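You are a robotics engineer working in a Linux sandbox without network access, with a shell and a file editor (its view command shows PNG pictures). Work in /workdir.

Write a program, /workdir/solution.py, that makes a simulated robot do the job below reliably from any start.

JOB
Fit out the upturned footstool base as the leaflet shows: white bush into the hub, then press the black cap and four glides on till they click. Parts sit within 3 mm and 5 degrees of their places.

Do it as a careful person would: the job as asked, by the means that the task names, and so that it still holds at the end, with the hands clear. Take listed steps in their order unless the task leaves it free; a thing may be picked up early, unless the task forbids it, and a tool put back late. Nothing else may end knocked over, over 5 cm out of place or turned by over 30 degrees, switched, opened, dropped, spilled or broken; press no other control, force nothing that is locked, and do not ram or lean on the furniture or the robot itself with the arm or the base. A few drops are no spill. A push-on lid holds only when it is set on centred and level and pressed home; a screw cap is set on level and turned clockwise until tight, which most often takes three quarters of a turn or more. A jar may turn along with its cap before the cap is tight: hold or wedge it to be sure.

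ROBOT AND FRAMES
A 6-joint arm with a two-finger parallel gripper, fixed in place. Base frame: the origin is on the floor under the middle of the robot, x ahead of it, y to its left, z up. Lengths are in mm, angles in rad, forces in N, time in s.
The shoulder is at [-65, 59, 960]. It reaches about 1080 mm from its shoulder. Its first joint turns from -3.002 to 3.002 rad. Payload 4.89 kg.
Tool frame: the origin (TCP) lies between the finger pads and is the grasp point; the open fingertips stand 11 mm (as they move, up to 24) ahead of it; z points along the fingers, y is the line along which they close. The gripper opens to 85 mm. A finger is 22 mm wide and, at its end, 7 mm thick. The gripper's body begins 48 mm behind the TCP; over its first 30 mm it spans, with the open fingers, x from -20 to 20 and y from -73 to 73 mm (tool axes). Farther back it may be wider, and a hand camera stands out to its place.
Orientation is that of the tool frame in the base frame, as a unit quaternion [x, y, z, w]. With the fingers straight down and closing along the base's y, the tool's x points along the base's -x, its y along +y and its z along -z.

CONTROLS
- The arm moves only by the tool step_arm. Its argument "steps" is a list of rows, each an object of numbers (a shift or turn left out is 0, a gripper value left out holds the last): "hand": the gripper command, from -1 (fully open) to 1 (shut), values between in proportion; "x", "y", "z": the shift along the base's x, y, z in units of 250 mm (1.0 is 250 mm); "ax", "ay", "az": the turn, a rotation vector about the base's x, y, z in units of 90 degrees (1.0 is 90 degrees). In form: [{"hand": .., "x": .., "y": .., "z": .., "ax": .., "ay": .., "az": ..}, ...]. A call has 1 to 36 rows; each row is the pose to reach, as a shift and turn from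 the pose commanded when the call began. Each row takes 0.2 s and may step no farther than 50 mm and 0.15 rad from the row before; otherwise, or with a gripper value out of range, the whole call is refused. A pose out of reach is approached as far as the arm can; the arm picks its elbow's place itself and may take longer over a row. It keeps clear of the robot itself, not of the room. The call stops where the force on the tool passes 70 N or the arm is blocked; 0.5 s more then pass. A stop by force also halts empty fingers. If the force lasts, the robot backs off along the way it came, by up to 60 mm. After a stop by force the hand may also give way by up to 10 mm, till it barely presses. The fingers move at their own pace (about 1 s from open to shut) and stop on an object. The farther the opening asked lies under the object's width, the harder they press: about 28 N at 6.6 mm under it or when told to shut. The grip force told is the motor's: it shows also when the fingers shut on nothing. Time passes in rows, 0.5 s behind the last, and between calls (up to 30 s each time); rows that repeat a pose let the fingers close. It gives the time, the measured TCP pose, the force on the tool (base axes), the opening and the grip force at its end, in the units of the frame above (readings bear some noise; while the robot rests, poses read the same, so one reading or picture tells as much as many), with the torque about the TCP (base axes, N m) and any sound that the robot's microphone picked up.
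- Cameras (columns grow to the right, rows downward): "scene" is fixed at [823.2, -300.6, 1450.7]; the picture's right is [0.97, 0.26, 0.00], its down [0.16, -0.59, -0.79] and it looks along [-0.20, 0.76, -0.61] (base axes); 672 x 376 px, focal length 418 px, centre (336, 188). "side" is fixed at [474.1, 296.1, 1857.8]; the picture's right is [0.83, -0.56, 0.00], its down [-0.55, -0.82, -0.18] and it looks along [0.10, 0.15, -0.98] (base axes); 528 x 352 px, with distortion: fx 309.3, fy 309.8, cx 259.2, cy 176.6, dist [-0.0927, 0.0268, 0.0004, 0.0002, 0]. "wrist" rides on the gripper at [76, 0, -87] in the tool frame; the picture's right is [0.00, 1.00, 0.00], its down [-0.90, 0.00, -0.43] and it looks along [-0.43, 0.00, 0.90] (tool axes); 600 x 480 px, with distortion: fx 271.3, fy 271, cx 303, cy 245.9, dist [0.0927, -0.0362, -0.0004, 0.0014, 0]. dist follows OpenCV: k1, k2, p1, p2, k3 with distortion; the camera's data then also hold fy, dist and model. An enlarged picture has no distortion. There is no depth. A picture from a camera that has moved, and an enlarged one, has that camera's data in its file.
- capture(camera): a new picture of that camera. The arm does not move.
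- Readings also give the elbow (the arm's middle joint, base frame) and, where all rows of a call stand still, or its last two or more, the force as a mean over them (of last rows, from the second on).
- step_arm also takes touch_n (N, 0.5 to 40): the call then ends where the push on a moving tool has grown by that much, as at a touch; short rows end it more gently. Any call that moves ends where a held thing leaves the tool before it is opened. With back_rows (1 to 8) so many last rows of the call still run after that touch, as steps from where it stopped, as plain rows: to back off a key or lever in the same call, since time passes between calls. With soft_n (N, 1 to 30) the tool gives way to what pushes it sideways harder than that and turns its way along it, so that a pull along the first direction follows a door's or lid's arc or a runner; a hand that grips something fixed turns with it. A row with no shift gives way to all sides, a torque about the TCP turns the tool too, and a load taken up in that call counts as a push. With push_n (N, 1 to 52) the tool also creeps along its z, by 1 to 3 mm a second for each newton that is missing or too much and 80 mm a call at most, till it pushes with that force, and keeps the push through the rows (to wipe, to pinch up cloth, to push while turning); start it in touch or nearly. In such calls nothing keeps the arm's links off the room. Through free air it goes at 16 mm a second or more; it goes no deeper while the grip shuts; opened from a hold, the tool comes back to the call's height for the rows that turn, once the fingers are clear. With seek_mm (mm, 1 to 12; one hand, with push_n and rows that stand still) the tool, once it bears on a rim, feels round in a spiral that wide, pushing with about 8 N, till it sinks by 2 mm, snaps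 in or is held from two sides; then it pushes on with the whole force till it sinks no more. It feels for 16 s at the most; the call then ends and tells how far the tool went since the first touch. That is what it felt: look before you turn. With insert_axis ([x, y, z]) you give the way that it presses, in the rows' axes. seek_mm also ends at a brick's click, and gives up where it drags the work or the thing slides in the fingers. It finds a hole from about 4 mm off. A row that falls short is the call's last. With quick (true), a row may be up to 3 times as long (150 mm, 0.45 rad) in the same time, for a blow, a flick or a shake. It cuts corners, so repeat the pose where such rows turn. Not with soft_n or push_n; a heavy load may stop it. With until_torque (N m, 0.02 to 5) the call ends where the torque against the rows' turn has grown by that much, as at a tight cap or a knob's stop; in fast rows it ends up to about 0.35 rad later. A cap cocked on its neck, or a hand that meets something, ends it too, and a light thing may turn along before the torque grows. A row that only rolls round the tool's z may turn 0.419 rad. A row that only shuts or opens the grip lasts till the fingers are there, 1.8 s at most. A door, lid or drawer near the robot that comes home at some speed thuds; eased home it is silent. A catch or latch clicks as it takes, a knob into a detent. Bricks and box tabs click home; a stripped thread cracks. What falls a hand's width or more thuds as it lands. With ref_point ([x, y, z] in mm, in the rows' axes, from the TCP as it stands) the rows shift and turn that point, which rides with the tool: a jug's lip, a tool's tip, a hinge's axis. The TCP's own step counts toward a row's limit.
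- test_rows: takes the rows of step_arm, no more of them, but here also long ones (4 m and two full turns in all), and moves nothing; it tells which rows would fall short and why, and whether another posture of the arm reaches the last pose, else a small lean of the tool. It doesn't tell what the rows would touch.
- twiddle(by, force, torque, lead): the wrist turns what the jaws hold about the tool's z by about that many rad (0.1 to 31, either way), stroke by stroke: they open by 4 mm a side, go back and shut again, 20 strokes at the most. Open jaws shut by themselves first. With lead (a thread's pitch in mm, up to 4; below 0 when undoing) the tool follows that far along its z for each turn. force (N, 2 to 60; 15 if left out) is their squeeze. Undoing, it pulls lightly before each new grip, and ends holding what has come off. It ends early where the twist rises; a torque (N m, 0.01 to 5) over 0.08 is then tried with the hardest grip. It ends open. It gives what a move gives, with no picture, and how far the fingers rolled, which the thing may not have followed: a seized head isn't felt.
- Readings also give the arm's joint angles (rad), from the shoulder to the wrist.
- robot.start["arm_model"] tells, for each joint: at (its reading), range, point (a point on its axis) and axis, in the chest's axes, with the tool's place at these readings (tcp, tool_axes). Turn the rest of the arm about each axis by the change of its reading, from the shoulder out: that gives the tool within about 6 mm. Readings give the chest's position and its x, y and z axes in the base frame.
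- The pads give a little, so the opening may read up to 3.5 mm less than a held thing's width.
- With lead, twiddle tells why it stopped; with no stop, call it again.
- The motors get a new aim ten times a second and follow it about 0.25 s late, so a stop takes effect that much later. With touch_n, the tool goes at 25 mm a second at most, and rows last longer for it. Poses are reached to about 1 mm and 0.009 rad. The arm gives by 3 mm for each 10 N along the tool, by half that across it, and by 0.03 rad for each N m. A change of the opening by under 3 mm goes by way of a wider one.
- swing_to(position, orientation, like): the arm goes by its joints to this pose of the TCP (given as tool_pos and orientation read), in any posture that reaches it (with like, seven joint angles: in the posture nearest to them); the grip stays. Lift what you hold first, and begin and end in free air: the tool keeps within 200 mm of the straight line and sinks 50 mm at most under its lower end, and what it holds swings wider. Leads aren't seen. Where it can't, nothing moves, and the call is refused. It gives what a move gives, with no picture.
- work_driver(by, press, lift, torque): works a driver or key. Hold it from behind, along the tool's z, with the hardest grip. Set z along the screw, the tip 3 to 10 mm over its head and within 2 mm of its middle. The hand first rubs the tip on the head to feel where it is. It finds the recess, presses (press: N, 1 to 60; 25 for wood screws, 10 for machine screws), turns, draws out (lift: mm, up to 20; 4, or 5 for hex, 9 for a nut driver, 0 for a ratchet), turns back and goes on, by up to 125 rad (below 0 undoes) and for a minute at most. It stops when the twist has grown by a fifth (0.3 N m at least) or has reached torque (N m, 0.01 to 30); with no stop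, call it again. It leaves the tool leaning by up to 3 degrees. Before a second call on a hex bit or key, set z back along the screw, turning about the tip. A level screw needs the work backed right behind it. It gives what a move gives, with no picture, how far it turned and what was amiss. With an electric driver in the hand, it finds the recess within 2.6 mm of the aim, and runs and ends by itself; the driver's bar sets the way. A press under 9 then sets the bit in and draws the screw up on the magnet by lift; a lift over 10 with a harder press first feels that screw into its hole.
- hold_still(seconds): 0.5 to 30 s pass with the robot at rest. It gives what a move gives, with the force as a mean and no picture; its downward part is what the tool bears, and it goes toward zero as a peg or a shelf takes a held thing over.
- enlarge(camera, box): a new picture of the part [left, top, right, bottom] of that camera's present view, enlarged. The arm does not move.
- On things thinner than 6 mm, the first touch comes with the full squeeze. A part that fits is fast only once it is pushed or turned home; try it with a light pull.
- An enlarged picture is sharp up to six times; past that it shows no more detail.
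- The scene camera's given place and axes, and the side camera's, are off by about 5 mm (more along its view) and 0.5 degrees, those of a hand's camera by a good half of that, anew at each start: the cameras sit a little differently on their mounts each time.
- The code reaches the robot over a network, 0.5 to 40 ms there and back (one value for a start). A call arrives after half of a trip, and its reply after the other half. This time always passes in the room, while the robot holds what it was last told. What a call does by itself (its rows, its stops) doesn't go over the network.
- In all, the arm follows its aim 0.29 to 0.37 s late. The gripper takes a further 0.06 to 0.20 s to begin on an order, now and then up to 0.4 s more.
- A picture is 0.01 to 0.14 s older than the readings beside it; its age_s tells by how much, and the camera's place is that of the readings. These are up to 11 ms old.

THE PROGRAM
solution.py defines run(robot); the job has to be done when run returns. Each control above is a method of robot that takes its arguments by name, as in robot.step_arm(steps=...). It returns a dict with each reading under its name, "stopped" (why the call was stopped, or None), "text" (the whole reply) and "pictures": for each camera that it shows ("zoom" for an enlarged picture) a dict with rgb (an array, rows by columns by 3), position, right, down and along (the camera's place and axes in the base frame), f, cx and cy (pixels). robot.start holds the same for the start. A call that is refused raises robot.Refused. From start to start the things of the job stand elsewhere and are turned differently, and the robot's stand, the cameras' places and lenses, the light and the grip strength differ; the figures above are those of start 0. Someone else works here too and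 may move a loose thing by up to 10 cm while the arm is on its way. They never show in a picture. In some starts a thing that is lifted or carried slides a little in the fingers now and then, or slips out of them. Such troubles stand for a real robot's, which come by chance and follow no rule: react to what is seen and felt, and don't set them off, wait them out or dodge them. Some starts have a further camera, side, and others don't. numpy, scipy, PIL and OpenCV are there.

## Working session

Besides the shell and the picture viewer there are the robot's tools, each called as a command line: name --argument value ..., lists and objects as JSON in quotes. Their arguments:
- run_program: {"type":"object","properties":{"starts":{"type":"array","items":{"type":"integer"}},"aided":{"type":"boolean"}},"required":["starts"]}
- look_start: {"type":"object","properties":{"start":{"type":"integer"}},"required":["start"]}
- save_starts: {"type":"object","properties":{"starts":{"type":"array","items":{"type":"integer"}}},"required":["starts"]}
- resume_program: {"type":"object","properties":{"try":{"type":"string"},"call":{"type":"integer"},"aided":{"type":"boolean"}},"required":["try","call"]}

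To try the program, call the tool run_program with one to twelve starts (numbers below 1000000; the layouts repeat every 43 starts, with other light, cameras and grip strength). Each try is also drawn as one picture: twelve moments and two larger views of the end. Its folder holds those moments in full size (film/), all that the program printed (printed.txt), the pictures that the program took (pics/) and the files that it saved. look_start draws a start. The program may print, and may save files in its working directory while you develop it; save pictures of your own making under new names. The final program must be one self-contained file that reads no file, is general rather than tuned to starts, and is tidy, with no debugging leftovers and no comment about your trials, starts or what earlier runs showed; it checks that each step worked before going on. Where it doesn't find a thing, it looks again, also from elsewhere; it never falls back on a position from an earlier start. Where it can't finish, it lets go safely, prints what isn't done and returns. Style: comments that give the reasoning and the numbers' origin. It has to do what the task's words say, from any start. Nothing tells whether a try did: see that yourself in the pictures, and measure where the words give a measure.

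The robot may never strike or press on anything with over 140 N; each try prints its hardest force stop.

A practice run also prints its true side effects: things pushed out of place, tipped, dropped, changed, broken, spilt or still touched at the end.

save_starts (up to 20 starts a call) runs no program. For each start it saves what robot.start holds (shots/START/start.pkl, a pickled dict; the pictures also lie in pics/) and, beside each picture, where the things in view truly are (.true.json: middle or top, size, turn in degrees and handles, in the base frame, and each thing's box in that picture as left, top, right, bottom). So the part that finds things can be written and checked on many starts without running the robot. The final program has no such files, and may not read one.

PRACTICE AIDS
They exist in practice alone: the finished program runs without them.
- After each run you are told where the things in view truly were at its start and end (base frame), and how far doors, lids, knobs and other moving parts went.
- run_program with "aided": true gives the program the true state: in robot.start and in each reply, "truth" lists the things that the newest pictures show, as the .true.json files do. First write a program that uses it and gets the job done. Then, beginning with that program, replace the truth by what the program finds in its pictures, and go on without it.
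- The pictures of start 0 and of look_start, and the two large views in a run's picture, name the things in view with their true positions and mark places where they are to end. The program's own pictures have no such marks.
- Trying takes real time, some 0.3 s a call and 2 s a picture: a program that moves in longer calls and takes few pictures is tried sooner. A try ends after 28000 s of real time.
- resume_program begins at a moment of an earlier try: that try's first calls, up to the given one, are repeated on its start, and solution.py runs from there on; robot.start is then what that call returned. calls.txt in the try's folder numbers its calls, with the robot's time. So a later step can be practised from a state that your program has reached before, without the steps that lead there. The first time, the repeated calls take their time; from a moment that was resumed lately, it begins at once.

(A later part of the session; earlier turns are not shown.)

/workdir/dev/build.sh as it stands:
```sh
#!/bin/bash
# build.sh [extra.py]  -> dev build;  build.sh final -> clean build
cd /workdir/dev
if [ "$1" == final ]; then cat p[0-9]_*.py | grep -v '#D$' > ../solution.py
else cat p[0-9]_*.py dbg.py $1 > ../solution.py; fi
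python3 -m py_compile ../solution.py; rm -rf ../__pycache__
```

```bash
cd /workdir; cat dev/p6_motion.py dev/p7_find.py
```

```text
# ------------------------------------------------------------------------------------------------------ getting about

# Balls (x, y, z, radius) in the tool frame around the camera, the box opposite it and the gripper's body.
HOUSINGS = np.array([(85, 0, -98, 32), (-58, 0, -110, 36), (0, 0, -115, 45), (0, 0, -160, 45), (0, 0, -205, 45)], float)


@lru_cache(maxsize=None)
def hand_balls(opening):
    """The hand as balls in the tool frame: those of the housings, and points all over the fingers and the palm."""
    points = []
    for (low, high), spacing in zip(finger_boxes(opening), (6, 9, 12, 18) * 2):
        ticks = [np.linspace(a, b, int(np.ceil((b - a) / spacing)) + 1) for a, b in zip(low, high)]
        points.append(np.stack(np.meshgrid(*ticks), axis=-1).reshape(-1, 3))
    points = np.concatenate(points)
    return np.concatenate([np.column_stack([points, np.zeros(len(points))]), HOUSINGS])


class Pilot:
    """Takes the tool from pose to pose without touching what the site holds."""

    def __init__(self, arm, site):
        self.arm, self.site = arm, site
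        self.held = None              # the part in the fingers, with its pose in the tool frame

    def clearances(self, poses, opening, without=None, held=None):
        """For each pose, the least distance from the hand, the wrist and a held part to anything."""
        balls = hand_balls(round(opening))
        if held is not None:
            balls = np.concatenate([balls, np.pad(held.kind.shape.rim_points(held.centre, held.axis), ((0, 0), (0, 1)))])
        placed = np.array([np.concatenate([np.column_stack([p + balls[:, :3] @ R.T, balls[:, 3]]),
                                           self.arm.link_balls(p, R)]) for p, R in poses], np.float32)
        return np.min(self.site.distance(placed[..., :3], without) - placed[..., 3], axis=1)

    def _raised(self, p, R, height):
        """The pose lifted to a height, and drawn in toward the robot as far as the arm's reach asks."""
        p = np.array([p[0], p[1], max(p[2], height)])
        roll = self.arm.roll(p, R)
        while self.arm.slack(p, R) < 15 and np.hypot(*(p - self.arm.root)[:2]) > 400:
            p = p - 5 * unit((p - self.arm.root) * [1, 1, 0])
        return p, self.arm.rolled(p, R[:, 2], roll)

    def _routes(self, p, R):
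        """Lists of waypoints, the shortest first: straight, then up, over and down."""
        p0, R0 = self.arm.aim_p, self.arm.aim_R
        yield [(p, R)]
        if self.held is not None:
            # A part is carried low for as long as there is room, and only lifted beside the base.
            outward = (p0 - self.site.base.centre) * [1, 1, 0]
            for radius in (RING_RADIUS + 70, RING_RADIUS + 100):
                beside = p0 + unit(outward) * min(0, radius - np.linalg.norm(outward)), R0
                for height in self.site.origin[2] + np.array([160, 185]):
                    yield [beside, self._raised(*beside, height), self._raised(p, R, height), (p, R)]
        for back_out, back_in in ((0, 0), (60, 0), (0, 60), (60, 60), (130, 130)):
            first, last = (p0 - back_out * R0[:, 2], R0), (p - back_in * R[:, 2], R)
            for height in self.site.origin[2] + np.array([90, 160, 210, 270, 350]):
                yield [first, self._raised(*first, height), self._raised(*last, height), last, (p, R)]

    def _margin(self, route):
        """How far a route stays beyond the clearance asked: 1 mm at its ends, growing to 15 mm away from them."""
        poses = [(self.arm.aim_p, self.arm.aim_R)]
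        for p, R in route:
            poses += self.arm.line(p, R, start=poses[-1], shift=12)
        if any(self.arm.slack(p, R) < 3 for p, R in poses[1:]):
            return -np.inf
        steps = [np.linalg.norm(b[0] - a[0]) + 60 * np.linalg.norm(b[1] - a[1]) for a, b in zip(poses, poses[1:])]
        way = np.concatenate([[0], np.cumsum(steps)])
        clearances = self.clearances(poses, max(self.arm.width, self.arm.opening), held=self.held)
        asked = np.minimum(15, 1 + 0.1 * np.minimum(way, way[-1] - way))
        # From a start in touch with something, it is enough not to come any closer.
        asked = np.where(way < 40, np.minimum(asked, clearances[0] - 0.5), asked)
        return np.min(np.where(clearances < np.minimum(asked, 1), -np.inf, clearances - asked))

    def route(self, p, R):
        """The first clear route to a pose, or else the least tight one. None if all of them touch something."""
        best, best_margin = None, -np.inf
        for route in self._routes(p, R):
            margin = self._margin(route)
            if margin > best_margin:
                best, best_margin = route, margin
            if margin >= 0:
                break
        return best

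    def travel(self, p, R, route=None):
        route = route or self.route(p, R)
        if route is None:
            raise Setback("there is no clear way for the arm")
        for p, R in route:         # a call for each leg, so that no corner is cut
            there = np.linalg.norm(p - self.arm.aim_p) < 0.01 and np.linalg.norm(R - self.arm.aim_R) < 1e-4
            if not there and not self.arm.move(p, R):
                raise Setback(f"the arm was stopped on its way ({self.arm.reply['stopped']})")

    def sight_room(self, point, camera):
        """How far the base and the leaflet stay from the line of sight to a point."""
        ray = point + np.arange(30.0, 200.0, 5.0)[:, None] * unit(camera - point)
        return min(self.site.base.distance(ray).min(), self.site.leaflet_distance(ray).min())

    def viewpoint(self, point, camera):
        """A pose that puts the camera at a place, with the point in the part of the picture that the hand leaves free."""
        options = []
        for pointing in [-UP] + [-leaning(tilt, azimuth) for tilt in (0.2, 0.4, 0.6) for azimuth in np.arange(8) * np.pi / 4]:
            for azimuth in np.arange(16) * np.pi / 8:
                R = attitude(heading(azimuth), pointing)
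                right, down, along = CAMERA_AXES @ ((point - camera) @ R)
                if abs(right) < 0.55 * along and -0.55 * along < down < 0.08 * along:
                    p = camera - R @ CAMERA_AT
                    if self.arm.reaches(p, R):
                        roll_change = abs(self.arm.roll(p, R) - self.arm.roll(self.arm.aim_p, self.arm.aim_R))
                        options.append((3 * angle_between(pointing, -UP) + 0.5 * roll_change + abs(right) / along, p, R))
        for _, p, R in sorted(options, key=lambda option: option[0])[:40]:
            if self.clearances([(p, R)], FULL_OPENING, held=self.held)[0] > 20:
                return p, R
        return None


def overhead(arm, point, height, camera_side, lean=0.0):
    """The pose at a height over a point and aimed at it, leaning outward by lean or by as much as the reach asks."""
    outward = unit((point - arm.root) * [1, 1, 0])
    for tilt in np.arange(lean, 0.8, 0.04):
        pointing = outward * np.sin(tilt) - UP * np.cos(tilt)
        p, R = point - height * pointing, attitude(camera_side, pointing)
        if arm.reaches(p, R):
            return p, R
    raise Trouble("the work is out of reach")


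# --------------------------------------------------------------------------------------------------------- calibration

def sightings(views, base, reach):
    """Where the views show the seats: (view, seat, pixel) for each one whose outline is found."""
    found = []
    for view in views:
        for k in range(5):
            shape = HUB if k == 4 else SOCKET
            if view.shows(shape.rim_points(base.seat(k), UP)).mean() > 0.85:
                fit = sight(view, shape, base.seat(k), reach)
                if fit.share > 0.45:
                    found.append((view, k, view.project(fit.centre)))
    return found


def calibrate(views, base):
    """Solves for the camera's mounting error and the base's pose together, from views with the hand turned about."""
    state = np.array([0, 0, 0, 0, 0, 0, *base.centre, base.yaw])

    def residuals(state):
        errors = [state[:3] / 30, state[3:6] * 10]            # the mounting error is known to be small
        for view, k, pixel in seen:
            view.remount(state[:6])
            seat = Base(state[6:9], state[9]).seat(k)
            errors.append((view.project(seat) - pixel) / view.pixels_per_mm(seat))
        return np.concatenate(errors)

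    for reach in (16, 3):
        seen = sightings(views, Base(state[6:9], state[9]), reach)
        if len(seen) < 10:
            return None
        state = optimize.least_squares(residuals, state, loss="soft_l1", f_scale=0.3,
                                       x_scale=[1, 1, 1, 0.003, 0.003, 0.003, 1, 1, 1, 0.01]).x
        errors = residuals(state)
    dbg('calib', len(seen), state[:3], np.degrees(state[3:6]), state[6:9], np.degrees(state[9]), np.percentile(np.abs(errors), 80), np.abs(errors).max())  #D
    return (state[:6], Base(state[6:9], state[9])) if np.percentile(np.abs(errors), 80) < 0.6 else None


# --------------------------------------------------------------------------------------------------- finding the parts

# Axes all round, about 17 degrees apart.
ALL_AXES = np.array([leaning(tilt, azimuth) for tilt in np.linspace(0, np.pi, 12)
                     for azimuth in np.linspace(0, 2 * np.pi, max(1, round(22 * np.sin(tilt))), endpoint=False)])


def scan(view, shape, axes, near, reach, count, normal=UP):
    """Slides the outline for each axis around a point. Returns the best few poses (centre, axis) that differ."""
    step = 0.7
    grid = plane_grid(near, shape.radius * 2 + reach + 2, step, normal)
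    field = edge_field(view, grid, step)
    scored = []
    for axis in axes:
        points, normals = shape.outline(near, axis, view.position, SHADED)
        agreement, shift = best_shift(field, grid, step, view.position, points, normals, reach)
        if agreement > 0.22 * len(points):
            scored.append((agreement - 0.2 * len(points), near + shift, axis))
    chosen = []
    for _, centre, axis in sorted(scored, key=lambda entry: -entry[0]):
        if len(chosen) < count and all(angle_between(axis, other) > 0.35 for _, other in chosen):
            chosen.append((centre, axis))
    return chosen


def untinted(rgb, grey):
    """Whether colours are the bench's grey or the bush's warm white, not the mat's green, brown or wood."""
    green, red = np.moveaxis(chroma(rgb) - grey, -1, 0)
    return (green < 0.08) & (green > -0.07 + 0.4 * np.maximum(red, 0)) & (np.abs(red) < 0.25)


def round_spots(view, centre, half, grey):
    """The points of a level square that have an untinted patch with edges all around it: (roundness, point)."""
    grid = plane_grid(centre, half + 24, 1.0)
    field = edge_field(view, grid, 1.0)
    # Whichever way a part lies, most of its outline runs round its centre, 9 to 21 mm out. A straight edge
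    # touches such a ring on one side only, so the four sides are scored apart and the best one is left out.
    offset = plane_grid(np.zeros(3), 24, 1.0)[1:, 1:]
    distance, bearing = np.linalg.norm(offset, axis=-1), np.arctan2(offset[..., 1], offset[..., 0])
    roundness = np.zeros(field.shape)
    for radius in (11.5, 15.5, 19.0):
        sides = []
        for side in np.arange(4) * np.pi / 2:
            arc = np.exp(-0.5 * ((distance - radius) / 2.0) ** 2) * (np.cos(bearing - side) > np.sqrt(0.5))
            sides.append(cv2.filter2D(field.real, -1, arc * np.cos(2 * bearing) / arc.sum())
                         + cv2.filter2D(field.imag, -1, arc * np.sin(2 * bearing) / arc.sum()))
        roundness = np.maximum(roundness, np.sort(sides, axis=0)[:3].mean(axis=0))
    roundness *= ndimage.uniform_filter(untinted(view.colours(grid), grey).astype(float), 25) > 0.3
    peaks = (roundness == ndimage.maximum_filter(roundness, 25)) & (roundness > 0.1)
    peaks &= np.abs(grid - centre).max(axis=-1) <= half
    dbg('spots', view.no, *[(np.round(g[:2]).tolist(), round(float(r), 2)) for g, r in zip(grid[peaks], roundness[peaks])])  #D
    return list(zip(roundness[peaks], grid[peaks]))


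def looks_like(kind, colours, site):
    """Whether the colours of a part's faces suit a kind. Even lit, the cap has under 0.6 of the bench's brightness."""
    dark, bright = np.percentile(colours.mean(axis=-1), [30, 80]) / site.brightness
    return untinted(colours, site.grey).mean() > 0.5 and (dark < 0.62 if kind is CAP else bright > 0.5)


def guesses(view, near, site):
    """The poses in which a part would explain one view of a spot, the best first: (fit, kind)."""
    found = []
    for kind in KINDS:
        for centre, axis in scan(view, kind.shape, ALL_AXES, near, 14, 6):
            faces = kind.shape.surface(centre, axis, view.position)
            faces = faces[view.shows(faces)]
            if len(faces) > 8 and looks_like(kind, view.colours(faces), site):
                frame = frame_about(unit(centre - view.position))
                found.append((fit_shape([view], kind.shape, centre, axis, (3, 3, 3, 0.2, 0.2, 0.2), frame), kind))
    return sorted(found, key=lambda entry: -entry[0].merit)


def crossing(views, points):
    """The point nearest to the lines of sight from the views through their points."""
    across = [np.eye(3) - np.outer(*[unit(point - view.position)] * 2) for view, point in zip(views, points)]
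    return np.linalg.solve(sum(across), sum(a @ point for a, point in zip(across, points)))


def recognise(views, guessed, site):
    """The part that explains all views best and rests on something, from the guesses for each: (fit, kind) or None."""
    found = []

    def consider(kind, centre, axis):
        joint = fit_shape(views, kind.shape, centre, axis)
        if abs(site.gap(Part(kind, joint.centre, joint.axis))) < 4:
            found.append((joint, kind))

    def likelihood(entry):
        fit, kind = entry
        at_rest = np.abs(np.degrees(angle_between(fit.axis, UP)) - [180, *(rest for rest, _ in kind.rests)]).min() < 4
        return fit.merit + 0.05 * fit.count * at_rest

    for k, (view, entries) in enumerate(zip(views, guessed)):
        other = views[k - 1]
        for fit, kind in [entry for entry in entries if entry[0].share > 0.35][:6]:
            for centre, _ in scan(other, kind.shape, [fit.axis], fit.centre, 20, 1):
                consider(kind, crossing([view, other], [fit.centre, centre]), fit.axis)
    if found:
        # A fit can settle some degrees beside the truth, so the tilts at which the part can rest are tried as well.
        fit, kind = max(found, key=likelihood)
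        for tilt in np.radians([180, *(rest for rest, _ in kind.rests)]):
            if abs(tilt - angle_between(fit.axis, UP)) < 0.5:
                consider(kind, fit.centre, leaning(tilt, np.arctan2(fit.axis[1], fit.axis[0])))
    return max(found, key=likelihood, default=None)


class Scout:
    """Looks for the loose parts with the wrist camera and enters them in the site."""

    def __init__(self, eye, pilot):
        self.eye, self.pilot, self.site = eye, pilot, pilot.site

    def missing(self):
        known = [part.kind for part in self.site.loose + self.site.fitted]
        return [kind for kind in KINDS if sum(other is kind for other in known) < kind.count]

    def _look(self, point, cameras, span):
        """A picture of a point from the first of the camera places that can be reached."""
        for camera in cameras:
            pose = self.pilot.viewpoint(point, camera)
            route = pose and self.pilot.route(*pose)
            if route:
                self.pilot.travel(*pose, route)
                view = self.eye.close(point, span)
                view.screen(self.site.base.balls())
                return view
        return None

    def inspect(self, near):
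        """The part at a spot, measured in close pictures from two sides, or more if in doubt. None if there is none."""
        places = np.array([near + 240 * leaning(tilt, azimuth) for tilt in (0.55, 0.25) for azimuth in np.arange(10) * np.pi / 5])
        room = np.array([self.pilot.sight_room(near, place) for place in places])
        places = places[room >= min(15, np.sort(room)[-7])]
        order = np.argsort(np.linalg.norm(places - self.pilot.arm.p - self.pilot.arm.R @ CAMERA_AT, axis=1))
        views, guessed, fit = [], [], None
        for enough in (None, 0.68, 0.62, 0.55):          # with each further view, less of the outline will do
            view = self._look(near, places[order], 90)
            if view is None:
                break
            views.append(view)
            guessed.append(guesses(view, near, self.site))
            dbg(' insp', near, view.no, *[(k.name[-5:], round(float(f.share), 2), int(f.merit), int(np.degrees(angle_between(f.axis, UP)))) for f, k in guessed[-1][:3]])  #D
            if enough is None:
                if not any(guess.share > 0.45 for guess, _ in guessed[0]):
                    return None
                near = guessed[0][0][0].centre
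            else:
                fit, kind = recognise(views, guessed, self.site) or (None, None)
                dbg('   both', *([] if fit is None else (kind.name, fit.centre, np.degrees(angle_between(fit.axis, UP)), fit.share, fit.merit, dtruth(view, fit))))  #D
                if fit is None or not 0.45 < fit.share < enough:
                    break
                near = fit.centre
            apart = np.min([angle_between(places - near, view.position - near) for view in views], axis=0)
            order = [k for k in np.argsort(np.abs(apart - 0.9)) if apart[k] > 0.3]
        if fit is None or fit.share < 0.55:
            return None
        # A part that is so nearly upright or upside down rests on its flat face.
        part = Part(kind, fit.centre, UP * np.sign(fit.axis[2]) if abs(fit.axis[2]) > np.cos(0.15) else fit.axis)
        return part._replace(centre=part.centre - UP * np.clip(self.site.gap(part), -1.5, 1.5))

    def examine(self, spot):
        """Enters the part at a spot, if there is one that is not known yet. Returns whether there was."""
        part = self.inspect(spot)
        if part is None or any(np.linalg.norm(part.centre - other.centre) < 12 for other in self.site.loose):
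            return False
        if part.kind not in self.missing():
            # There cannot be more parts than the job has, so one of those known has been moved. It will be found again.
            self.site.loose = [other for other in self.site.loose if other.kind is not part.kind]
        self.site.loose.append(part)
        return True

    def _accounted_for(self, spot, camera):
        """Whether a spot is off the bench, or what shows there is a known part or the leaflet."""
        u, v, _ = self.site.local(spot)
        sight_line = unit(camera - spot)
        return (v < -215 or abs(u) > BENCH_HALF
                or any(np.linalg.norm(np.cross(part.centre - spot, sight_line)) < 18 for part in self.site.loose + self.site.fitted)
                or self.site.leaflet_distance(spot + np.arange(0, 300, 10.0)[:, None] * sight_line).min() < -3)

    def search(self, near):
        """Goes over the bench tile by tile, from near outward and then again from other sides, till none is missing."""
        site = self.site
        tiles = [site.at(u, v, 8) for u in (-540, -360, -180, 0, 180, 360, 540) for v in (-100, 90, 280)]
        tiles.sort(key=lambda tile: np.linalg.norm(tile - near))
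        inner = [tile for tile in tiles if abs(site.local(tile)[0]) < 400 and site.local(tile)[1] < 200]
        outer = [tile for tile in tiles if not any(tile is other for other in inner)]
        for slant in ((0, -0.1), (0, -0.55), (0.5, -0.2), (-0.5, -0.2)):
            for group in (inner, outer):
                faint, empty = [], []
                for tile in group:
                    inward = unit((self.pilot.arm.root - tile) * [1, 1, 0])
                    cameras = [tile + 360 * unit(np.array([*slant, 1]) @ site.axes + k * inward) for k in (0, 0.25, 0.5, 0.8)]
                    view = self._look(tile, cameras, 290) if self.missing() else None
                    for roundness, spot in round_spots(view, tile, 125, site.grey) if view else ():
                        faint.append((roundness, spot, view.position))
                    # Parts are seldom less round than 0.27 and stains seldom more; fainter spots wait for the last tile.
                    faint.sort(key=lambda entry: entry[0])
                    while self.missing() and faint and (faint[-1][0] > 0.27 or tile is group[-1]) and len(empty) < 12:
                        _, spot, camera = faint.pop()
                        if not self._accounted_for(spot, camera) and all(np.linalg.norm(spot - e) > 10 for e in empty):
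                            if not self.examine(spot):
                                empty.append(spot)
```

```bash
cd /workdir; cat dev/p8_plan.py
```

```text
# ---------------------------------------------------------------------------------------------- choosing grips and places

STAND_OFF = 55.0                # from this far back the camera has the grasp point in the middle of its picture
STEEPEST = np.radians(53)       # beyond this lean the wrist comes down on the bench
EASY_LEAN = np.radians(31)      # up to this lean the camera has a good view of a seat, from either side
LETTING_GO = 10.0               # how much wider than a part the fingers open to let go of it

Grip = namedtuple("Grip", "p R opening")
Placing = namedtuple("Placing", "cost centre R seat")      # centre: where the part's is to go; seat: None on the ground


def in_world(held, p, R):
    return Part(held.kind, p + R @ held.centre, R @ held.axis)


def in_tool(part, p, R):
    return Part(part.kind, (part.centre - p) @ R, part.axis @ R)


def righted(R, held, tilt=0.0):
    """The attitude nearest to R in which a held part has the given tilt."""
    axis = R @ held.axis
    return turn(unit(np.cross(axis, UP)) * (angle_between(axis, UP) - tilt)) @ R


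def all_round(held, tilt=0.0):
    """The attitudes that give a held part a tilt with the least lean of the hand, in steps of 15 degrees."""
    R = righted(attitude(heading(0)), held, tilt)
    return [turn(UP * yaw) @ R for yaw in np.arange(24) * np.pi / 12]


def hand_drop(R, opening):
    """How far the hand reaches below the TCP."""
    balls = hand_balls(round(opening))
    return np.max(balls[:, 3] - balls[:, :3] @ R[2])


def lean_cost(lean):
    return 0.4 * lean + 3 * max(0, lean - np.radians(35))


def pad_contacts(kind, pitch):
    """The ways in which the pads can hold a part whose axis is pitched from the hand's: (cost, part in the tool frame).

    A round part touches each pad along a line, and most of that line should lie on the pad.
    """
    axis = np.array([np.sin(pitch), 0, -np.cos(pitch)])
    middle, length = np.mean(kind.band), np.ptp(kind.band)
    tip = fingertip(2 * kind.shape.radius)
    contacts = []
    for x in (0, -3, 3, -5.5, 5.5, -7.5, 7.5):
        for short in np.linspace(0, length / 2, 5):
            contact = np.array([x, 0, tip - length / 2 - 2 + short])
            line = contact + np.linspace(-0.5, 0.5, 21)[:, None] * length * axis
            covered = np.mean((np.abs(line[:, 0]) < PAD_HALF_WIDTH - 0.5) & (line[:, 2] < tip - 0.5))
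            if covered > 0.6:
                contacts.append((0.03 * abs(x) + 0.07 * short + 1.5 * (1 - covered), Part(kind, contact - middle * axis, axis)))
    return contacts


def ways_down(held):
    """The ways to set a held part down on level ground: (cost, its tilt, its centre's height when it is let go)."""
    width, pitch = 2 * held.kind.shape.radius, angle_between(held.axis, -UP)
    ways = []
    for rest, greatest in np.radians(held.kind.rests):
        tilt = np.clip(pitch - EASY_LEAN, rest, greatest)
        R = righted(attitude(heading(0)), held, tilt)
        resting = held.kind.shape.drop(R @ held.axis)
        # The part may fall its last few millimetres if the fingers need the room, unless it is to stand up.
        fall = max(0, max(hand_drop(R, w) for w in (width, width + LETTING_GO)) + (R @ held.centre)[2] + 2 - resting)
        if abs(pitch - tilt) < STEEPEST and fall < (5 if rest else 0.5):
            # Each grip that is still to come counts: one from a slant, two from flat on the side.
            ways.append(((3 if rest > 1.5 else 1.5) + lean_cost(abs(pitch - tilt)) + 0.1 * fall, tilt, resting + fall))
    return sorted(ways)


class Planner:
    """Chooses among the possible poses by a cost, in which one more regrip counts 1.5."""

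    def __init__(self, pilot, least_room=1.5):
        self.pilot, self.arm, self.site = pilot, pilot.arm, pilot.site
        self.least_room = least_room          # poses are reached to about 1 mm

    def _cost(self, p, R, shut, opened, without=None, enough=5.0):
        """How awkward it is to work in a pose and to back out along the fingers. Infinite if it cannot be done."""
        way = [(p - back * R[:, 2], R) for back in (0, 15, 35, STAND_OFF + 10)]
        if not all(self.arm.reaches(*pose) for pose in (way[0], way[-1], (p + 35 * UP, R))):
            return np.inf
        room = self.pilot.clearances(way[:1], shut, without)[0]
        if room >= self.least_room:
            room = min(room, self.pilot.clearances(way, opened, without).min())
        if room < self.least_room:
            return np.inf
        roll, roll_now = self.arm.roll(p, R), self.arm.roll(self.arm.aim_p, self.arm.aim_R)
        return (0.1 * max(0, enough - room) + 0.01 * max(0, 35 - self.arm.slack(p, R))
                + 0.03 * abs(roll - roll_now) + 0.5 * max(0, abs(roll) - 2.5))

    def seating(self, held, source, seats, enough=0.0):
        """The best way to bring a held part from source into one of the seats, or the first that costs less than enough."""
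        kind, best = held.kind, None
        width = 2 * kind.shape.radius
        if angle_between(held.axis, -UP) > EASY_LEAN + 0.1:
            return None
        way = {k: np.linalg.norm(self.site.base.seat(k) - source) / 200 for k in seats}
        for k in sorted(seats, key=way.get):
            detour = way[k] - min(way.values())
            for R in all_round(held) if best is None or detour < best.cost else ():
                # The fingers may meet the base before the part is home; 4 mm in, it stays put by itself.
                for short in np.arange(0, kind.entry - kind.home - 3.9, 1.5)[:7]:
                    centre = self.site.base.seat(k) + UP * (kind.home + short)
                    cost = detour + 0.03 * short + self._cost(centre - R @ held.centre, R, width, width + LETTING_GO, enough=2)
                    if np.isfinite(cost) or not self.arm.reaches(centre - R @ held.centre, R):
                        break
                if np.isfinite(cost) and (best is None or cost < best.cost):
                    best = Placing(cost, centre, R, k)
                    if cost < enough:
                        return best
        return best

    def pressing(self, kind, k, opening):
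        """The pose in which the fingertips rest on a fitted part: flat, or by an edge if the reach asks for a lean."""
        options = []
        for pitch in (0, -0.15, 0.15, -0.3, 0.3, -0.45, 0.45):
            tip = np.array([-np.sign(pitch) * PAD_HALF_WIDTH, 0, fingertip(opening)])
            top = self.site.base.seat(k) + UP * (kind.home + kind.shape.high)
            for R in all_round(Part(kind, tip, np.array([np.sin(pitch), 0, -np.cos(pitch)]))):
                options.append((2 * abs(pitch) + self._cost(top + 8 * UP - R @ tip, R, opening, opening), R, tip))
            if min(option[0] for option in options) < 0.3:
                break
        cost, R, tip = min(options, key=lambda option: option[0])
        if not np.isfinite(cost):
            raise Trouble(f"the hand cannot get at the {kind.name} to press it")
        return R, tip

    def free_spots(self, without):
        """Level, open places on the board or beside it, away from the bench's front edge: the roomiest first."""
        site, spots = self.site, []
        ring = np.array([radius * heading(a) for radius in (0, 20, 40) for a in np.arange(12) * np.pi / 6])
        for u in np.arange(-440, 441, 20):
            for v in np.arange(-110, 131, 20):
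                spot = site.at(u, v, 0 if abs(u) < BOARD_HALF[0] else -BOARD_THICKNESS)
                level = abs(abs(u) - BOARD_HALF[0]) > 45 and site.distance(spot + ring + 12 * UP, without).min() > 11.5
                if level:
                    room = min(site.base.distance(spot + 60 * UP), site.leaflet_distance(spot + 60 * UP), 130)
                    reach = np.linalg.norm(spot - self.arm.root)
                    spots.append(((130 - room) / 200 + 0.3 * (abs(u) > BOARD_HALF[0]) + max(0, reach - 750) / 400
                                  + np.linalg.norm(spot - self.arm.p) / 1500, spot))
        chosen = []
        for cost, spot in sorted(spots, key=lambda entry: entry[0]):
            if all(np.linalg.norm(spot - other) > 50 for _, other in chosen):
                chosen.append((cost, spot))
        return chosen[:10]

    def _can_regrip(self, part, without):
        """Whether the hand could come at a part from the side of its head."""
        tilt = angle_between(part.axis, UP)
        pointing = -leaning(min(tilt, np.radians(38)), np.arctan2(part.axis[1], part.axis[0]))
        width = 2 * part.kind.shape.radius + 14
        return tilt < 0.6 or any(np.isfinite(self._cost(part.centre - 28 * pointing, attitude(side, pointing), width, width, without))
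                                 for side in (UP, -UP))

    def putting_down(self, held, spots, without=None):
        """The best way to set a held part down nearer to upright, where it can be gripped anew."""
        width, best = 2 * held.kind.shape.radius, None
        for way_cost, tilt, height in ways_down(held):
            for spot_cost, spot in spots:
                for R in all_round(held, tilt) if best is None or way_cost + spot_cost < best.cost - 0.2 else ():
                    part = Part(held.kind, spot + height * UP, R @ held.axis)
                    cost = way_cost + spot_cost + self._cost(part.centre - R @ held.centre, R, width, width + LETTING_GO, without, 2)
                    if cost < (best.cost if best else np.inf) and self._can_regrip(part, without):
                        best = Placing(cost, part.centre, R, None)
        return best

    def _grips(self, part, tried):
        """Grips on a part that keep the hand off the bench: (cost so far as it is quickly told, attitude, held part)."""
        width = 2 * part.kind.shape.radius
        level = frame_about(part.axis) if abs(part.axis[2]) > 0.999 else attitude(UP, part.axis)
        grips = []
        for pitch in np.radians(np.arange(-172.5, 180.1, 7.5)):
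            # The fingers close across the part's axis, and are pitched about the line along which they close.
            attitudes = [level @ turn(UP * spin) @ turn([0, np.pi + pitch, 0]) for spin in np.arange(48) * np.pi / 24]
            attitudes = [R for R in attitudes if -R[2, 2] > np.cos(STEEPEST)]
            contacts = [(cost + (0.8 * abs(pitch) if abs(pitch) < EASY_LEAN else min(ways_down(held) + [(np.inf,)])[0]), held)
                        for cost, held in (pad_contacts(part.kind, pitch) if attitudes else ())]
            for R in attitudes:
                cost = lean_cost(np.arccos(min(1, -R[2, 2]))) + 1.5 * abs(R[2, 1])
                cost += sum(np.linalg.norm(R - other) < 0.7 for other in tried)
                lowest = self.site.bench + hand_drop(R, width) + self.least_room
                grips += [(cost + more, R, held) for more, held in contacts
                          if np.isfinite(more) and part.centre[2] - R[2] @ held.centre > lowest]
        return sorted(grips, key=lambda grip: grip[0])

    def grip(self, part, seats, tried=()):
        """The best grip on a loose part from which it can be seated, or else set down better. None if there is none."""
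        width = 2 * part.kind.shape.radius
        best, best_cost, spots = None, np.inf, None
        onward = {}           # for each pose in the hand, what the step after the grip adds to the cost
        for cost, R, held in self._grips(part, tried):
            if cost > best_cost - 0.1:
                break
            p = part.centre - R @ held.centre
            for extra, opening in ((0, width + 16), (0.3, width + 8)):
                total = cost + extra + self._cost(p, R, width, opening, part, enough=3.5)
                if np.isfinite(total):
                    break
            if total < best_cost and id(held) not in onward:
                direct = angle_between(held.axis, -UP) < EASY_LEAN
                if direct and self.seating(held, part.centre, seats, enough=np.inf):
                    onward[id(held)] = 0.0
                else:
                    spots = spots or self.free_spots(part)
                    placing = self.putting_down(held, spots, part)
                    counted = spots[0][0] + ways_down(held)[0][0] if placing and not direct else 0
                    onward[id(held)] = placing.cost - counted if placing else np.inf
            if total + onward.get(id(held), 0) < best_cost:
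                best, best_cost = Grip(p, R, opening), total + onward[id(held)]
        return best
```

```bash
cd /workdir; cat dev/p9_job.py; cat dev/x_lift.py; cat dev/sb.sh; ls runs | tail -50
```

```text
# ------------------------------------------------------------------------------------------------------------- the job

OVERVIEW = 440.0          # from this height the wrist camera shows the whole board, and the hand clears the leaflet
PRESS_FORCES = (14, 24, 36)


class Job:
    def __init__(self, robot):
        self.arm = Arm(robot)
        self.eye = Eye(self.arm)
        self.site = self.pilot = self.scout = self.planner = None
        self.done = []            # (kind, seat) for each part that is fitted and checked
        self.failed_grips = []    # (where, attitude)

    # -- getting to know the workplace

    def _board_guesses(self):
        """Where the board may lie: where a fixed camera shows green, and failing that anywhere around the robot."""
        for name, picture in self.arm.robot.start["pictures"].items():
            if name != "wrist":
                green = green_points(View(picture), UP * USUAL_BENCH_HEIGHT, 1300, 5.0)
                if len(green) > 800:
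                    yield green.mean(axis=0)
        for azimuth in (0, 0.6, 1.2, 1.8, -0.6, -1.2, -1.8):
            yield self.arm.root * [1, 1, 0] + 650 * heading(azimuth) + UP * USUAL_BENCH_HEIGHT

    def _find_site(self):
        """Looks down on the board from high above, and finds the base on it."""
        arm = self.arm
        arm.move([*arm.p[:2], max(arm.p[2], USUAL_BENCH_HEIGHT + OVERVIEW - 60)])
        for near in self._board_guesses():
            for _ in range(3):
                if not arm.move(*overhead(arm, near, OVERVIEW, arm.root - near)):
                    raise Trouble("the arm was stopped on its way to the board")
                view = self.eye.whole()
                try:
                    site = Site(view, near, arm.root)
                    site.base = find_base(view, site.origin, 110)
                    if site.base is not None:
                        return site
                except Setback:
                    pass
                green = green_points(view, near, 600, 4.0)
                if len(green) < 300:
                    break
                near = green.mean(axis=0)
        raise Trouble("the board with the base on it was not found")

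    def _seat_pictures(self, poses):
        """Close pictures of the seats from over the hub; poses holds (turn of the hand, height, lean)."""
        views, base = [], self.site.base
        for azimuth, height, lean in poses:
            self.pilot.travel(*overhead(self.arm, base.seat(4), height, turn(UP * azimuth) @ (self.arm.root - base.centre), lean))
            whole = self.eye.whole()
            views += [self.eye.close(base.seat(k), 90) for k in range(5) if whole.shows(SOCKET.rim_points(base.seat(k), UP)).all()]
        return views

    def set_up(self):
        for twist in (0.0, 0.5, -0.5):
            self.site = self._find_site()
            self.pilot = Pilot(self.arm, self.site)
            poses = ((twist, 260, 0), (1.9 + twist, 110, 0), (twist - 1.9, 110, 0), (twist, 150, 0.45))
            calibrated = calibrate(self._seat_pictures(poses), self.site.base)
            if calibrated is not None:
                break
        else:
            raise Trouble("the base's sockets could not be measured")
        # With the camera's mount and the board's height known, the board's place comes out to a millimetre or two.
        self.eye.mount, base = calibrated
        self.pilot.travel(*overhead(self.arm, base.centre, OVERVIEW, -self.site.axes[1]))
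        self.site = Site(self.eye.whole(), base.centre, self.arm.root)
        self.site.base = base
        self.pilot = Pilot(self.arm, self.site)
        self.scout, self.planner = Scout(self.eye, self.pilot), Planner(self.pilot)
        dbg('site', self.site.origin, self.site.axes[0], np.array(self.site.leaflet)); dsite(self.site)  #D
        self.scout.search(self.site.at(-300, -50))

    # -- picking up

    def _back_off(self, distance):
        """Draws the open fingers back along themselves."""
        self.arm.move(self.arm.aim_p - distance * self.arm.aim_R[:, 2], shift=15)

    def _choose(self, kind, seats):
        """A loose part of a kind and the grip to take it with; those that stand upright and near come first."""
        if not any(part.kind is kind for part in self.site.loose):
            self.scout.search(self.arm.p)
        parts = [part for part in self.site.loose if part.kind is kind]
        if not parts:
            raise Trouble(f"a {kind.name} was not found")
        parts.sort(key=lambda part: np.linalg.norm(part.centre - self.arm.p))
        for planner in (self.planner, Planner(self.pilot, least_room=0.2)):
            for part in parts:
                tried = [R for where, R in self.failed_grips if np.linalg.norm(where - part.centre) < 10]
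                grip = planner.grip(part, seats, tried)
                if grip is not None:
                    return part, grip
        self.site.loose = [part for part in self.site.loose if part.kind is not kind]
        raise Setback(f"the hand cannot get at a {kind.name}")

    def _look_again(self, part):
        """Forgets a part's pose and measures what lies there now."""
        self.site.loose = [other for other in self.site.loose if other is not part]
        if not self.scout.examine(part.centre):
            self.scout.search(part.centre)

    def pick(self, kind, seats):
        arm, shape = self.arm, kind.shape
        part, (p, R, opening) = self._choose(kind, seats)
        dbg('PICK', kind.name, part.centre, 'tilt', np.degrees(angle_between(part.axis, UP)), 'lean', np.degrees(angle_between(R[:, 2], -UP)), 'cam', R[2, 0], 'held', in_tool(part, p, R).centre, opening)  #D
        arm.opening = opening
        self.pilot.travel(p - STAND_OFF * R[:, 2], R)
        view = self.eye.close(part.centre, 4.5 * shape.radius)
        fit = fit_shape([view], shape, part.centre, part.axis, (3, 3, FIXED, FIXED, FIXED, FIXED), frame_about(unit(part.centre - view.position)))
        dbg(' pre', view.no, fit.share, (fit.centre - part.centre) @ R, dtruth(view, fit))  #D
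        if fit.share < 0.4 or np.linalg.norm(fit.centre - part.centre) > 2.5:
            self.failed_grips.append((part.centre, R))
            self._look_again(part)
            raise Setback(f"the {kind.name} is not where it was")
        reached = arm.move(p - 10 * R[:, 2], shift=8, touch_n=8) and arm.trim(p - 10 * R[:, 2])
        reached = reached and (arm.move(p, shift=3, touch_n=6) or np.linalg.norm(arm.p - p) < 2)
        dbg(' at', reached, (arm.p - p) @ R, arm.force, str(arm.reply['stopped'])[:30])  #D
        if reached:
            arm.grip(2 * shape.radius - 9)          # the full squeeze comes at 6.6 mm under the part's width
            dbg(' grip', arm.width, arm.force, arm.reply['grasp_force'])  #D
        if not (reached and self._holds(kind)):
            self.failed_grips.append((part.centre, R))
            arm.grip(opening)
            self._back_off(STAND_OFF)
            self._look_again(part)
            raise Setback(f"the {kind.name} was not gripped")
        self.site.loose = [other for other in self.site.loose if other is not part]
        held = in_tool(part, arm.p, R)
        self.pilot.held = held._replace(centre=held.centre * [1, 0, 1])          # the fingers have centred it
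        straight_up = self.pilot.clearances([(p + h * UP, R) for h in (8, 16, 24, 32)], arm.width).min() > 2
        if not arm.move(p + 32 * (UP if straight_up else -R[:, 2]), shift=10):
            raise Setback(f"the {kind.name} did not come up")

    def _holds(self, kind):
        """The pads give by up to 3.5 mm; a part that is askew or pinched by its stem reads otherwise."""
        return -3.5 < self.arm.width - 2 * kind.shape.radius < 1.5

    def look_in_hand(self):
        """Measures the held part anew, as it may have slid or swung. The pads keep its axis across their line."""
        arm, kind = self.arm, self.pilot.held.kind
        near = in_world(self.pilot.held, arm.p, arm.aim_R)
        view = self.eye.close(near.centre, 4.5 * kind.shape.radius)

        def best_fit(axes, swing):
            starts = [near[1:]] + scan(view, kind.shape, axes, near.centre, 10, 3, unit(view.position - near.centre))
            return max((fit_shape([view], kind.shape, *start, (3, 1, 3, FIXED, swing, FIXED), arm.aim_R) for start in starts),
                       key=lambda fit: fit.merit)

        # A squat part's outline hardly changes as it swings, so a swing is believed only if it fits clearly better.
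        fit = best_fit([near.axis], FIXED)
        swung = best_fit([turn(arm.aim_R[:, 1] * swing) @ near.axis for swing in np.radians(np.arange(-60, 61, 7.5))], 0.2)
        dbg(' swung', swung.share, np.degrees(angle_between(swung.axis, near.axis)))  #D
        if swung.share > fit.share + 0.2 and fit.share < 0.65:
            fit = swung
        dbg(' hand', view.no, fit.share, 'moved', (fit.centre - near.centre) @ arm.aim_R, np.degrees(angle_between(fit.axis, near.axis)), 'tilt', np.degrees(angle_between(fit.axis, UP)), dtruth(view, fit))  #D
        if not self._holds(kind) or fit.share < 0.4:
            raise Setback(f"the {kind.name} does not show in the fingers")
        self.pilot.held = in_tool(Part(kind, fit.centre, fit.axis), arm.p, arm.aim_R)

    def _let_go(self):
        held, self.pilot.held = self.pilot.held, None
        self.arm.grip(2 * held.kind.shape.radius + LETTING_GO)
        self._back_off(STAND_OFF - 10)

    # -- setting down and seating

    def put_down(self):
        """Sets the held part down on an open spot, nearer to upright than it was, and measures it there."""
        arm, held = self.arm, self.pilot.held
        placing = self.planner.putting_down(held, self.planner.free_spots(None))
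        if placing is None:
            raise Trouble(f"there is no place to set the {held.kind.name} down")
        p = placing.centre - placing.R @ held.centre
        dbg('PUT', placing.centre, 'tilt', np.degrees(angle_between(placing.R @ held.axis, UP)), 'lean', np.degrees(angle_between(placing.R[:, 2], -UP)))  #D
        self.pilot.travel(p + 20 * UP, placing.R)
        arm.move(p - 0.5 * UP, shift=3, touch_n=3)
        dbg(' down', arm.p - p, arm.force, str(arm.reply['stopped'])[:30])  #D
        self._let_go()
        if not self.scout.examine(placing.centre):
            self.scout.search(placing.centre)

    def _sight_seat(self, k, shape):
        """Where a seat is, as the camera sees it from the present pose."""
        seat = self.site.base.seat(k)
        view = self.eye.close(seat, 4.5 * shape.radius)
        fit = sight(view, shape, seat, 8)
        dbg(' seat', view.no, k, fit.share, fit.centre - seat)  #D
        if fit.share < 0.4:
            raise Setback("a seat is not where it was")
        return fit.centre

    def seat(self, placing):
        """Lines the held part up over its seat, lowers it in and lets go."""
        arm, kind, R = self.arm, self.pilot.held.kind, placing.R
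        # Seat and part are measured with the hand in one attitude, so that the camera's own errors cancel.
        top = self.site.base.seat(placing.seat)
        self.pilot.travel(top + UP * kind.entry - R @ (self.pilot.held.centre + [8, 0, 45]), R)
        seat = self._sight_seat(placing.seat, {BUSH: HUB, CAP: BUSHED_HUB, GLIDE: SOCKET}[kind])
        self.look_in_hand()
        for _ in range(4):
            R = righted(R, self.pilot.held)
            above = seat + UP * (kind.entry + 6)
            if angle_between(R[:, 2], -UP) > EASY_LEAN + 0.15 or not arm.reaches(above - R @ self.pilot.held.centre, R):
                raise Setback(f"the {kind.name} has swung in the fingers")
            self.pilot.travel(above - R @ self.pilot.held.centre, R)
            arm.trim(above - R @ self.pilot.held.centre)
            self.look_in_hand()
            part = in_world(self.pilot.held, arm.p, R)
            if np.linalg.norm((part.centre - above)[:2]) < 1.0 and angle_between(part.axis, UP) < 0.06:
                break
        goal = seat + placing.centre - top
        offset = part.centre - arm.p
        arm.move(goal - offset, shift=2, touch_n=5)
        depth = seat[2] + kind.entry - (arm.p + offset)[2]
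        dbg(' in', 'depth', depth, 'off', arm.p + offset - goal, arm.force, str(arm.reply['stopped'])[:30], arm.clicks)  #D
        if self._holds(kind) and depth < min(4.0, seat[2] + kind.entry - goal[2] - 1.5):
            arm.rest(rows=3, push_n=9, seek_mm=3, insert_axis=[0, 0, -1])
            depth = seat[2] + kind.entry - (arm.p + offset)[2]
            dbg(' seek', 'depth', depth, 'off', arm.p + offset - goal, arm.force, arm.reply['stopped'], arm.clicks, [k for k in arm.reply], repr(arm.reply['text'][:400]))  #D
        if not self._holds(kind) or depth < min(4.0, seat[2] + kind.entry - goal[2] - 1.5):
            arm.move(above - offset, shift=5)
            raise Setback(f"the {kind.name} did not go in")
        self._let_go()
        self.site.filled.append((kind, placing.seat))
        return seat

    def press(self, kind, k, seat):
        """Presses a seated part with the fingertips till it is home. Returns whether it is."""
        arm = self.arm
        # The bush only has to be pushed down, by its flange: the fingers stay clear of the post.
        opening = 2 * BUSHED_HUB.radius / 2 if kind is BUSH else 0
        R, tip = self.planner.pressing(kind, k, opening)
        home = seat + UP * (kind.home + kind.shape.high) - R @ tip
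        arm.opening = opening
        self.pilot.travel(home + UP * (kind.entry - kind.home + 6 if kind is not BUSH else 20), R)
        arm.rest()
        clicks = arm.clicks
        arm.move(home - 2 * UP, shift=3, touch_n=4)
        dbg(' touch', arm.p - home, arm.force, str(arm.reply['stopped'])[:30], arm.clicks)  #D
        for force in PRESS_FORCES:
            arm.move(np.array([*home[:2], home[2] - force / 1.75]), shift=2, touch_n=force)
            dbg(' press', force, arm.p - home, arm.force, str(arm.reply['stopped'])[:30], arm.clicks)  #D
            if arm.clicks > clicks or kind is BUSH:
                break
        height = arm.p[2] - home[2]
        arm.move(home + 25 * UP, shift=10)
        return height < 1.5

    def fit(self, kind, seats):
        """Brings one part of a kind into one of the free seats."""
        for _ in range(14):
            try:
                free = [k for k in seats if (kind, k) not in self.site.filled]
                if self.pilot.held is None:
                    self.pick(kind, free)
                self.look_in_hand()
                placing = self.planner.seating(self.pilot.held, self.arm.p, free)
                if placing is None:
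                    self.put_down()
                    continue
                seat = self.seat(placing)
                if self.press(kind, placing.seat, seat):
                    self.done.append((kind, placing.seat))
                    return
                raise Trouble("press")
            except Setback as setback:
                print("Trying again:", setback)
                dbg('SETBACK', setback)  #D
                if self.pilot.held is not None and not self._holds(kind):
                    self.pilot.held = None
                    self.arm.grip(FULL_OPENING)
        raise Trouble(f"the {kind.name} could not be fitted")


def run(robot):
    job = Job(robot)
    try:
        job.set_up()
        job.fit(BUSH, [4])
        job.fit(CAP, [4])
        for _ in range(GLIDE.count):
            job.fit(GLIDE, range(4))
    except Trouble as trouble:
        print("Not done:", trouble)
    job.arm.move(job.arm.aim_p + 80 * UP)
def run(robot):
    Scout.search=lambda *a:None
    job=Job(robot); job.set_up(); arm=job.arm; base=job.site.base
    R=attitude(heading(base.yaw+np.pi/4+np.pi)); 
    R=min([attitude(heading(base.yaw+np.pi/4+k*np.pi/2)) for k in range(4)],key=lambda R:abs(arm.roll(base.seat(4),R)))
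    p=base.seat(4)+UP*(fingertip(52)-24)
    arm.opening=72; job.pilot.travel(p+50*UP,R); arm.move(p,shift=5,touch_n=6); arm.trim(p); arm.grip(40)
    def T(tag):
        r=robot.capture(camera='scene'); arm.rest(3)
        dbg(tag,arm.p-p,arm.width,arm.force,np.array(arm.reply['moment']),arm.reply['stopped'],[(t['name'][-5:],t['centre'],t['tilt'],t['yaw']) for t in r['truth'] if 'footstool' in t['name'] and 'leaf' not in t['name']])
    T('gripped')
    for h in (3,8,15,30):
        ok=arm.move(p+h*UP,shift=2,touch_n=25); T(('lift',h,ok))
        if not ok: break
    if ok:
        arm.move(p+60*UP,shift=5)
        for a in (0.3,0.6):
            arm.move(p+60*UP,turn(R[:,0]*a)@R); T(('tilt',a))
        arm.move(p+60*UP,R); T('level')
        arm.move(p-2*UP,shift=3); T('down')
    arm.grip(72); arm.move(p+80*UP); T('end')
#!/bin/bash
# context of setbacks
n=$1; shift
for r in "$@"; do grep -v -E '^(spots| swung| insp)' /workdir/runs/$r/dbg.txt | grep -B$n -A${A:-0} SETB | cut -c1-135 | sed "s/^SETB/$r SETB/"; done
010_start13
010_start28
010_start42
010_start6
010_start8
011_start37
011_start42
011_start6
012_start0
013_start0
014_start0
014_start1
014_start28
015_start13
015_start16
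015_start17
015_start20
015_start33
015_start37
015_start42
015_start6
015_start8
015_start9
016_start33
017_start17
```

```bash
cd /workdir; rm -f runs/*/v*.pkl; du -sh runs; dev/build.sh final; grep -c dbg solution.py; df -h /workdir | tail -1
```

```text
613M	runs
0
/dev/vda        252G  2.2G   79G   3% /
```

run_program --starts '[45,46]'

```text
start 45: the program ran to its end; ended at 765 s after 479 calls; force stops 0; side effects: none; picture: runs/018_start45/film.png
truly, at the start (base frame, mm): white hub bush middle [470.0, 494.0, 763.0], turned 13.0 degrees; black post cap middle [974.0, 301.0, 758.0], turned -86.0 degrees; grey foot glide middle [453.0, 648.0, 751.0], turned -169.0 degrees; grey foot glide middle [622.0, 657.0, 762.0], turned -41.0 degrees; grey foot glide middle [853.0, 295.0, 762.0], turned -99.0 degrees; grey foot glide middle [898.0, 365.0, 762.0], turned -22.0 degrees
truly, at the end (base frame, mm): white hub bush middle [665.0, 410.0, 822.0], turned 0.0 degrees; black post cap middle [665.0, 410.0, 842.0], turned -79.0 degrees; grey foot glide middle [528.0, 410.0, 847.0], turned -31.0 degrees; grey foot glide middle [665.0, 547.0, 847.0], turned -108.0 degrees; grey foot glide middle [802.0, 410.0, 847.0], turned -84.0 degrees; grey foot glide middle [665.0, 273.0, 847.0], turned -30.0 degrees; footstool base middle [665.0, 410.0, 799.0], turned -45.0 degrees; footstool job board middle [665.0, 410.0, 753.0], turned -45.0 degrees
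Trying again: the glide has swung in the fingers
Trying again: the arm was stopped on its way (stopped in row 9: the held thing left the tool; the commanded pose is now the measured one)
Trying again: the glide has swung in the fingers

start 46: the program ran to its end; ended at 2491 s after 1268 calls; force stops 0; side effects: none; picture: runs/018_start46/film.png
truly, at the start (base frame, mm): white hub bush middle [328.0, 400.0, 763.0], turned -69.0 degrees; black post cap middle [835.0, 121.0, 758.0], turned -13.0 degrees; grey foot glide middle [433.0, 492.0, 762.0], turned 119.0 degrees; grey foot glide middle [573.0, 554.0, 762.0], turned 122.0 degrees; grey foot glide middle [716.0, 108.0, 762.0], turned -66.0 degrees; grey foot glide middle [753.0, 12.0, 762.0], turned 120.0 degrees
truly, at the end (base frame, mm): white hub bush middle [629.0, 304.0, 822.0], turned -102.0 degrees; black post cap middle [630.0, 304.0, 841.0], turned 3.0 degrees; grey foot glide middle [493.0, 304.0, 847.0], turned 105.0 degrees; grey foot glide middle [736.0, 492.0, 752.0], turned -3.0 degrees; grey foot glide middle [629.0, 167.0, 847.0], turned -67.0 degrees; grey foot glide middle [767.0, 304.0, 847.0], turned 153.0 degrees; footstool leaflet middle [855.0, 534.0, 873.0], turned -42.0 degrees; footstool base middle [630.0, 304.0, 799.0], turned -45.0 degrees; footstool job board middle [629.0, 304.0, 753.0], turned -45.0 degrees
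Trying again: the arm was stopped on its way (stopped in row 5: the held thing left the tool; the commanded pose is now the measured one)
Trying again: the hand cannot get at a glide
Trying again: the hand cannot get at a glide
Trying again: the hand cannot get at a glide
Trying again: the hand cannot get at a glide
Trying again: the hand cannot get at a glide
Trying again: the hand cannot get at a glide
Trying again: the hand cannot get at a glide
Trying again: the hand cannot get at a glide
Trying again: the hand cannot get at a glide
Trying again: the hand cannot get at a glide
Trying again: the hand cannot get at a glide
Trying again: the hand cannot get at a glide
Trying again: the hand cannot get at a glide
Trying again: the hand cannot get at a glide
Not done: the glide could not be fitted
```

View /workdir/runs/018_start46/film.png

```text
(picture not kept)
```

```bash
cd /workdir; ls runs/018_start46 | head; head -5 runs/018_start46/calls.txt; grep -n -i "left the tool" runs/018_start4*/calls.txt | head; du -sh runs/018*
```

```text
calls.txt
film
film.png
pics
printed.txt
solution.py
1 0.9 s step_arm
2 4.2 s step_arm
3 5.2 s hold_still
4 5.3 s capture
5 7.6 s step_arm
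38M	runs/018_start45
123M	runs/018_start46
```

```bash
cd /workdir; ls runs/018_start46/pics | head -4; cat runs/018_start46/pics/$(ls runs/018_start46/pics | grep json | sed -n 30p) | head -c 700; echo; python3 - <<'E'
import json,glob,os
T={int(l.split()[0]):l.split()[1] for l in open('/workdir/runs/018_start46/calls.txt')}
print(len(T))
import itertools
L=[l.split() for l in open('/workdir/runs/018_start46/calls.txt')]
print(' '.join(l[0]+':'+l[1][:-2]+l[3][0] for l in L if 900<float(l[1])<1080))
E
```

```text
000_scene.json
000_scene.png
000_side.json
000_side.png
{"position": [404.8, 334.5, 1117.3], "right": [-0.9253, -0.3793, -0.0039], "down": [-0.3436, 0.834, 0.4316], "along": [-0.1605, 0.4006, -0.9021], "f": 557.7, "cx": 347.8, "cy": 467.8, "age_s": 0.109}
1268
508:901s 509:902h 510:902e 511:906s 512:907h 513:907e 514:911s 515:912h 516:912e 517:917s 518:918h 519:918e 520:924s 521:927s 522:928h 523:928e 524:931s 525:932h 526:932e 527:937s 528:938h 529:938e 530:942s 531:943h 532:943e 533:949s 534:950s 535:951h 536:951e 537:954s 538:957s 539:958s 540:959h 541:959e 542:965s 543:966h 544:966e 545:970s 546:971h 547:971e 548:974s 549:975h 550:976e 551:979s 552:980h 553:980e 554:984s 555:985h 556:985e 557:991s 558:992h 559:992e 560:995s 561:996h 562:996e 563:998s 564:999h 565:999e 566:1004s 567:1005h 568:1005e 569:1025s 570:1026h 571:1026e 572:1030s 573:1031h 574:1031e 575:1035s 576:1036h 577:1036e 578:1065s 579:1066h 580:1066e 581:1070s 582:1071h 583:1071e 584:1075s 585:1076h 586:1076e
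```

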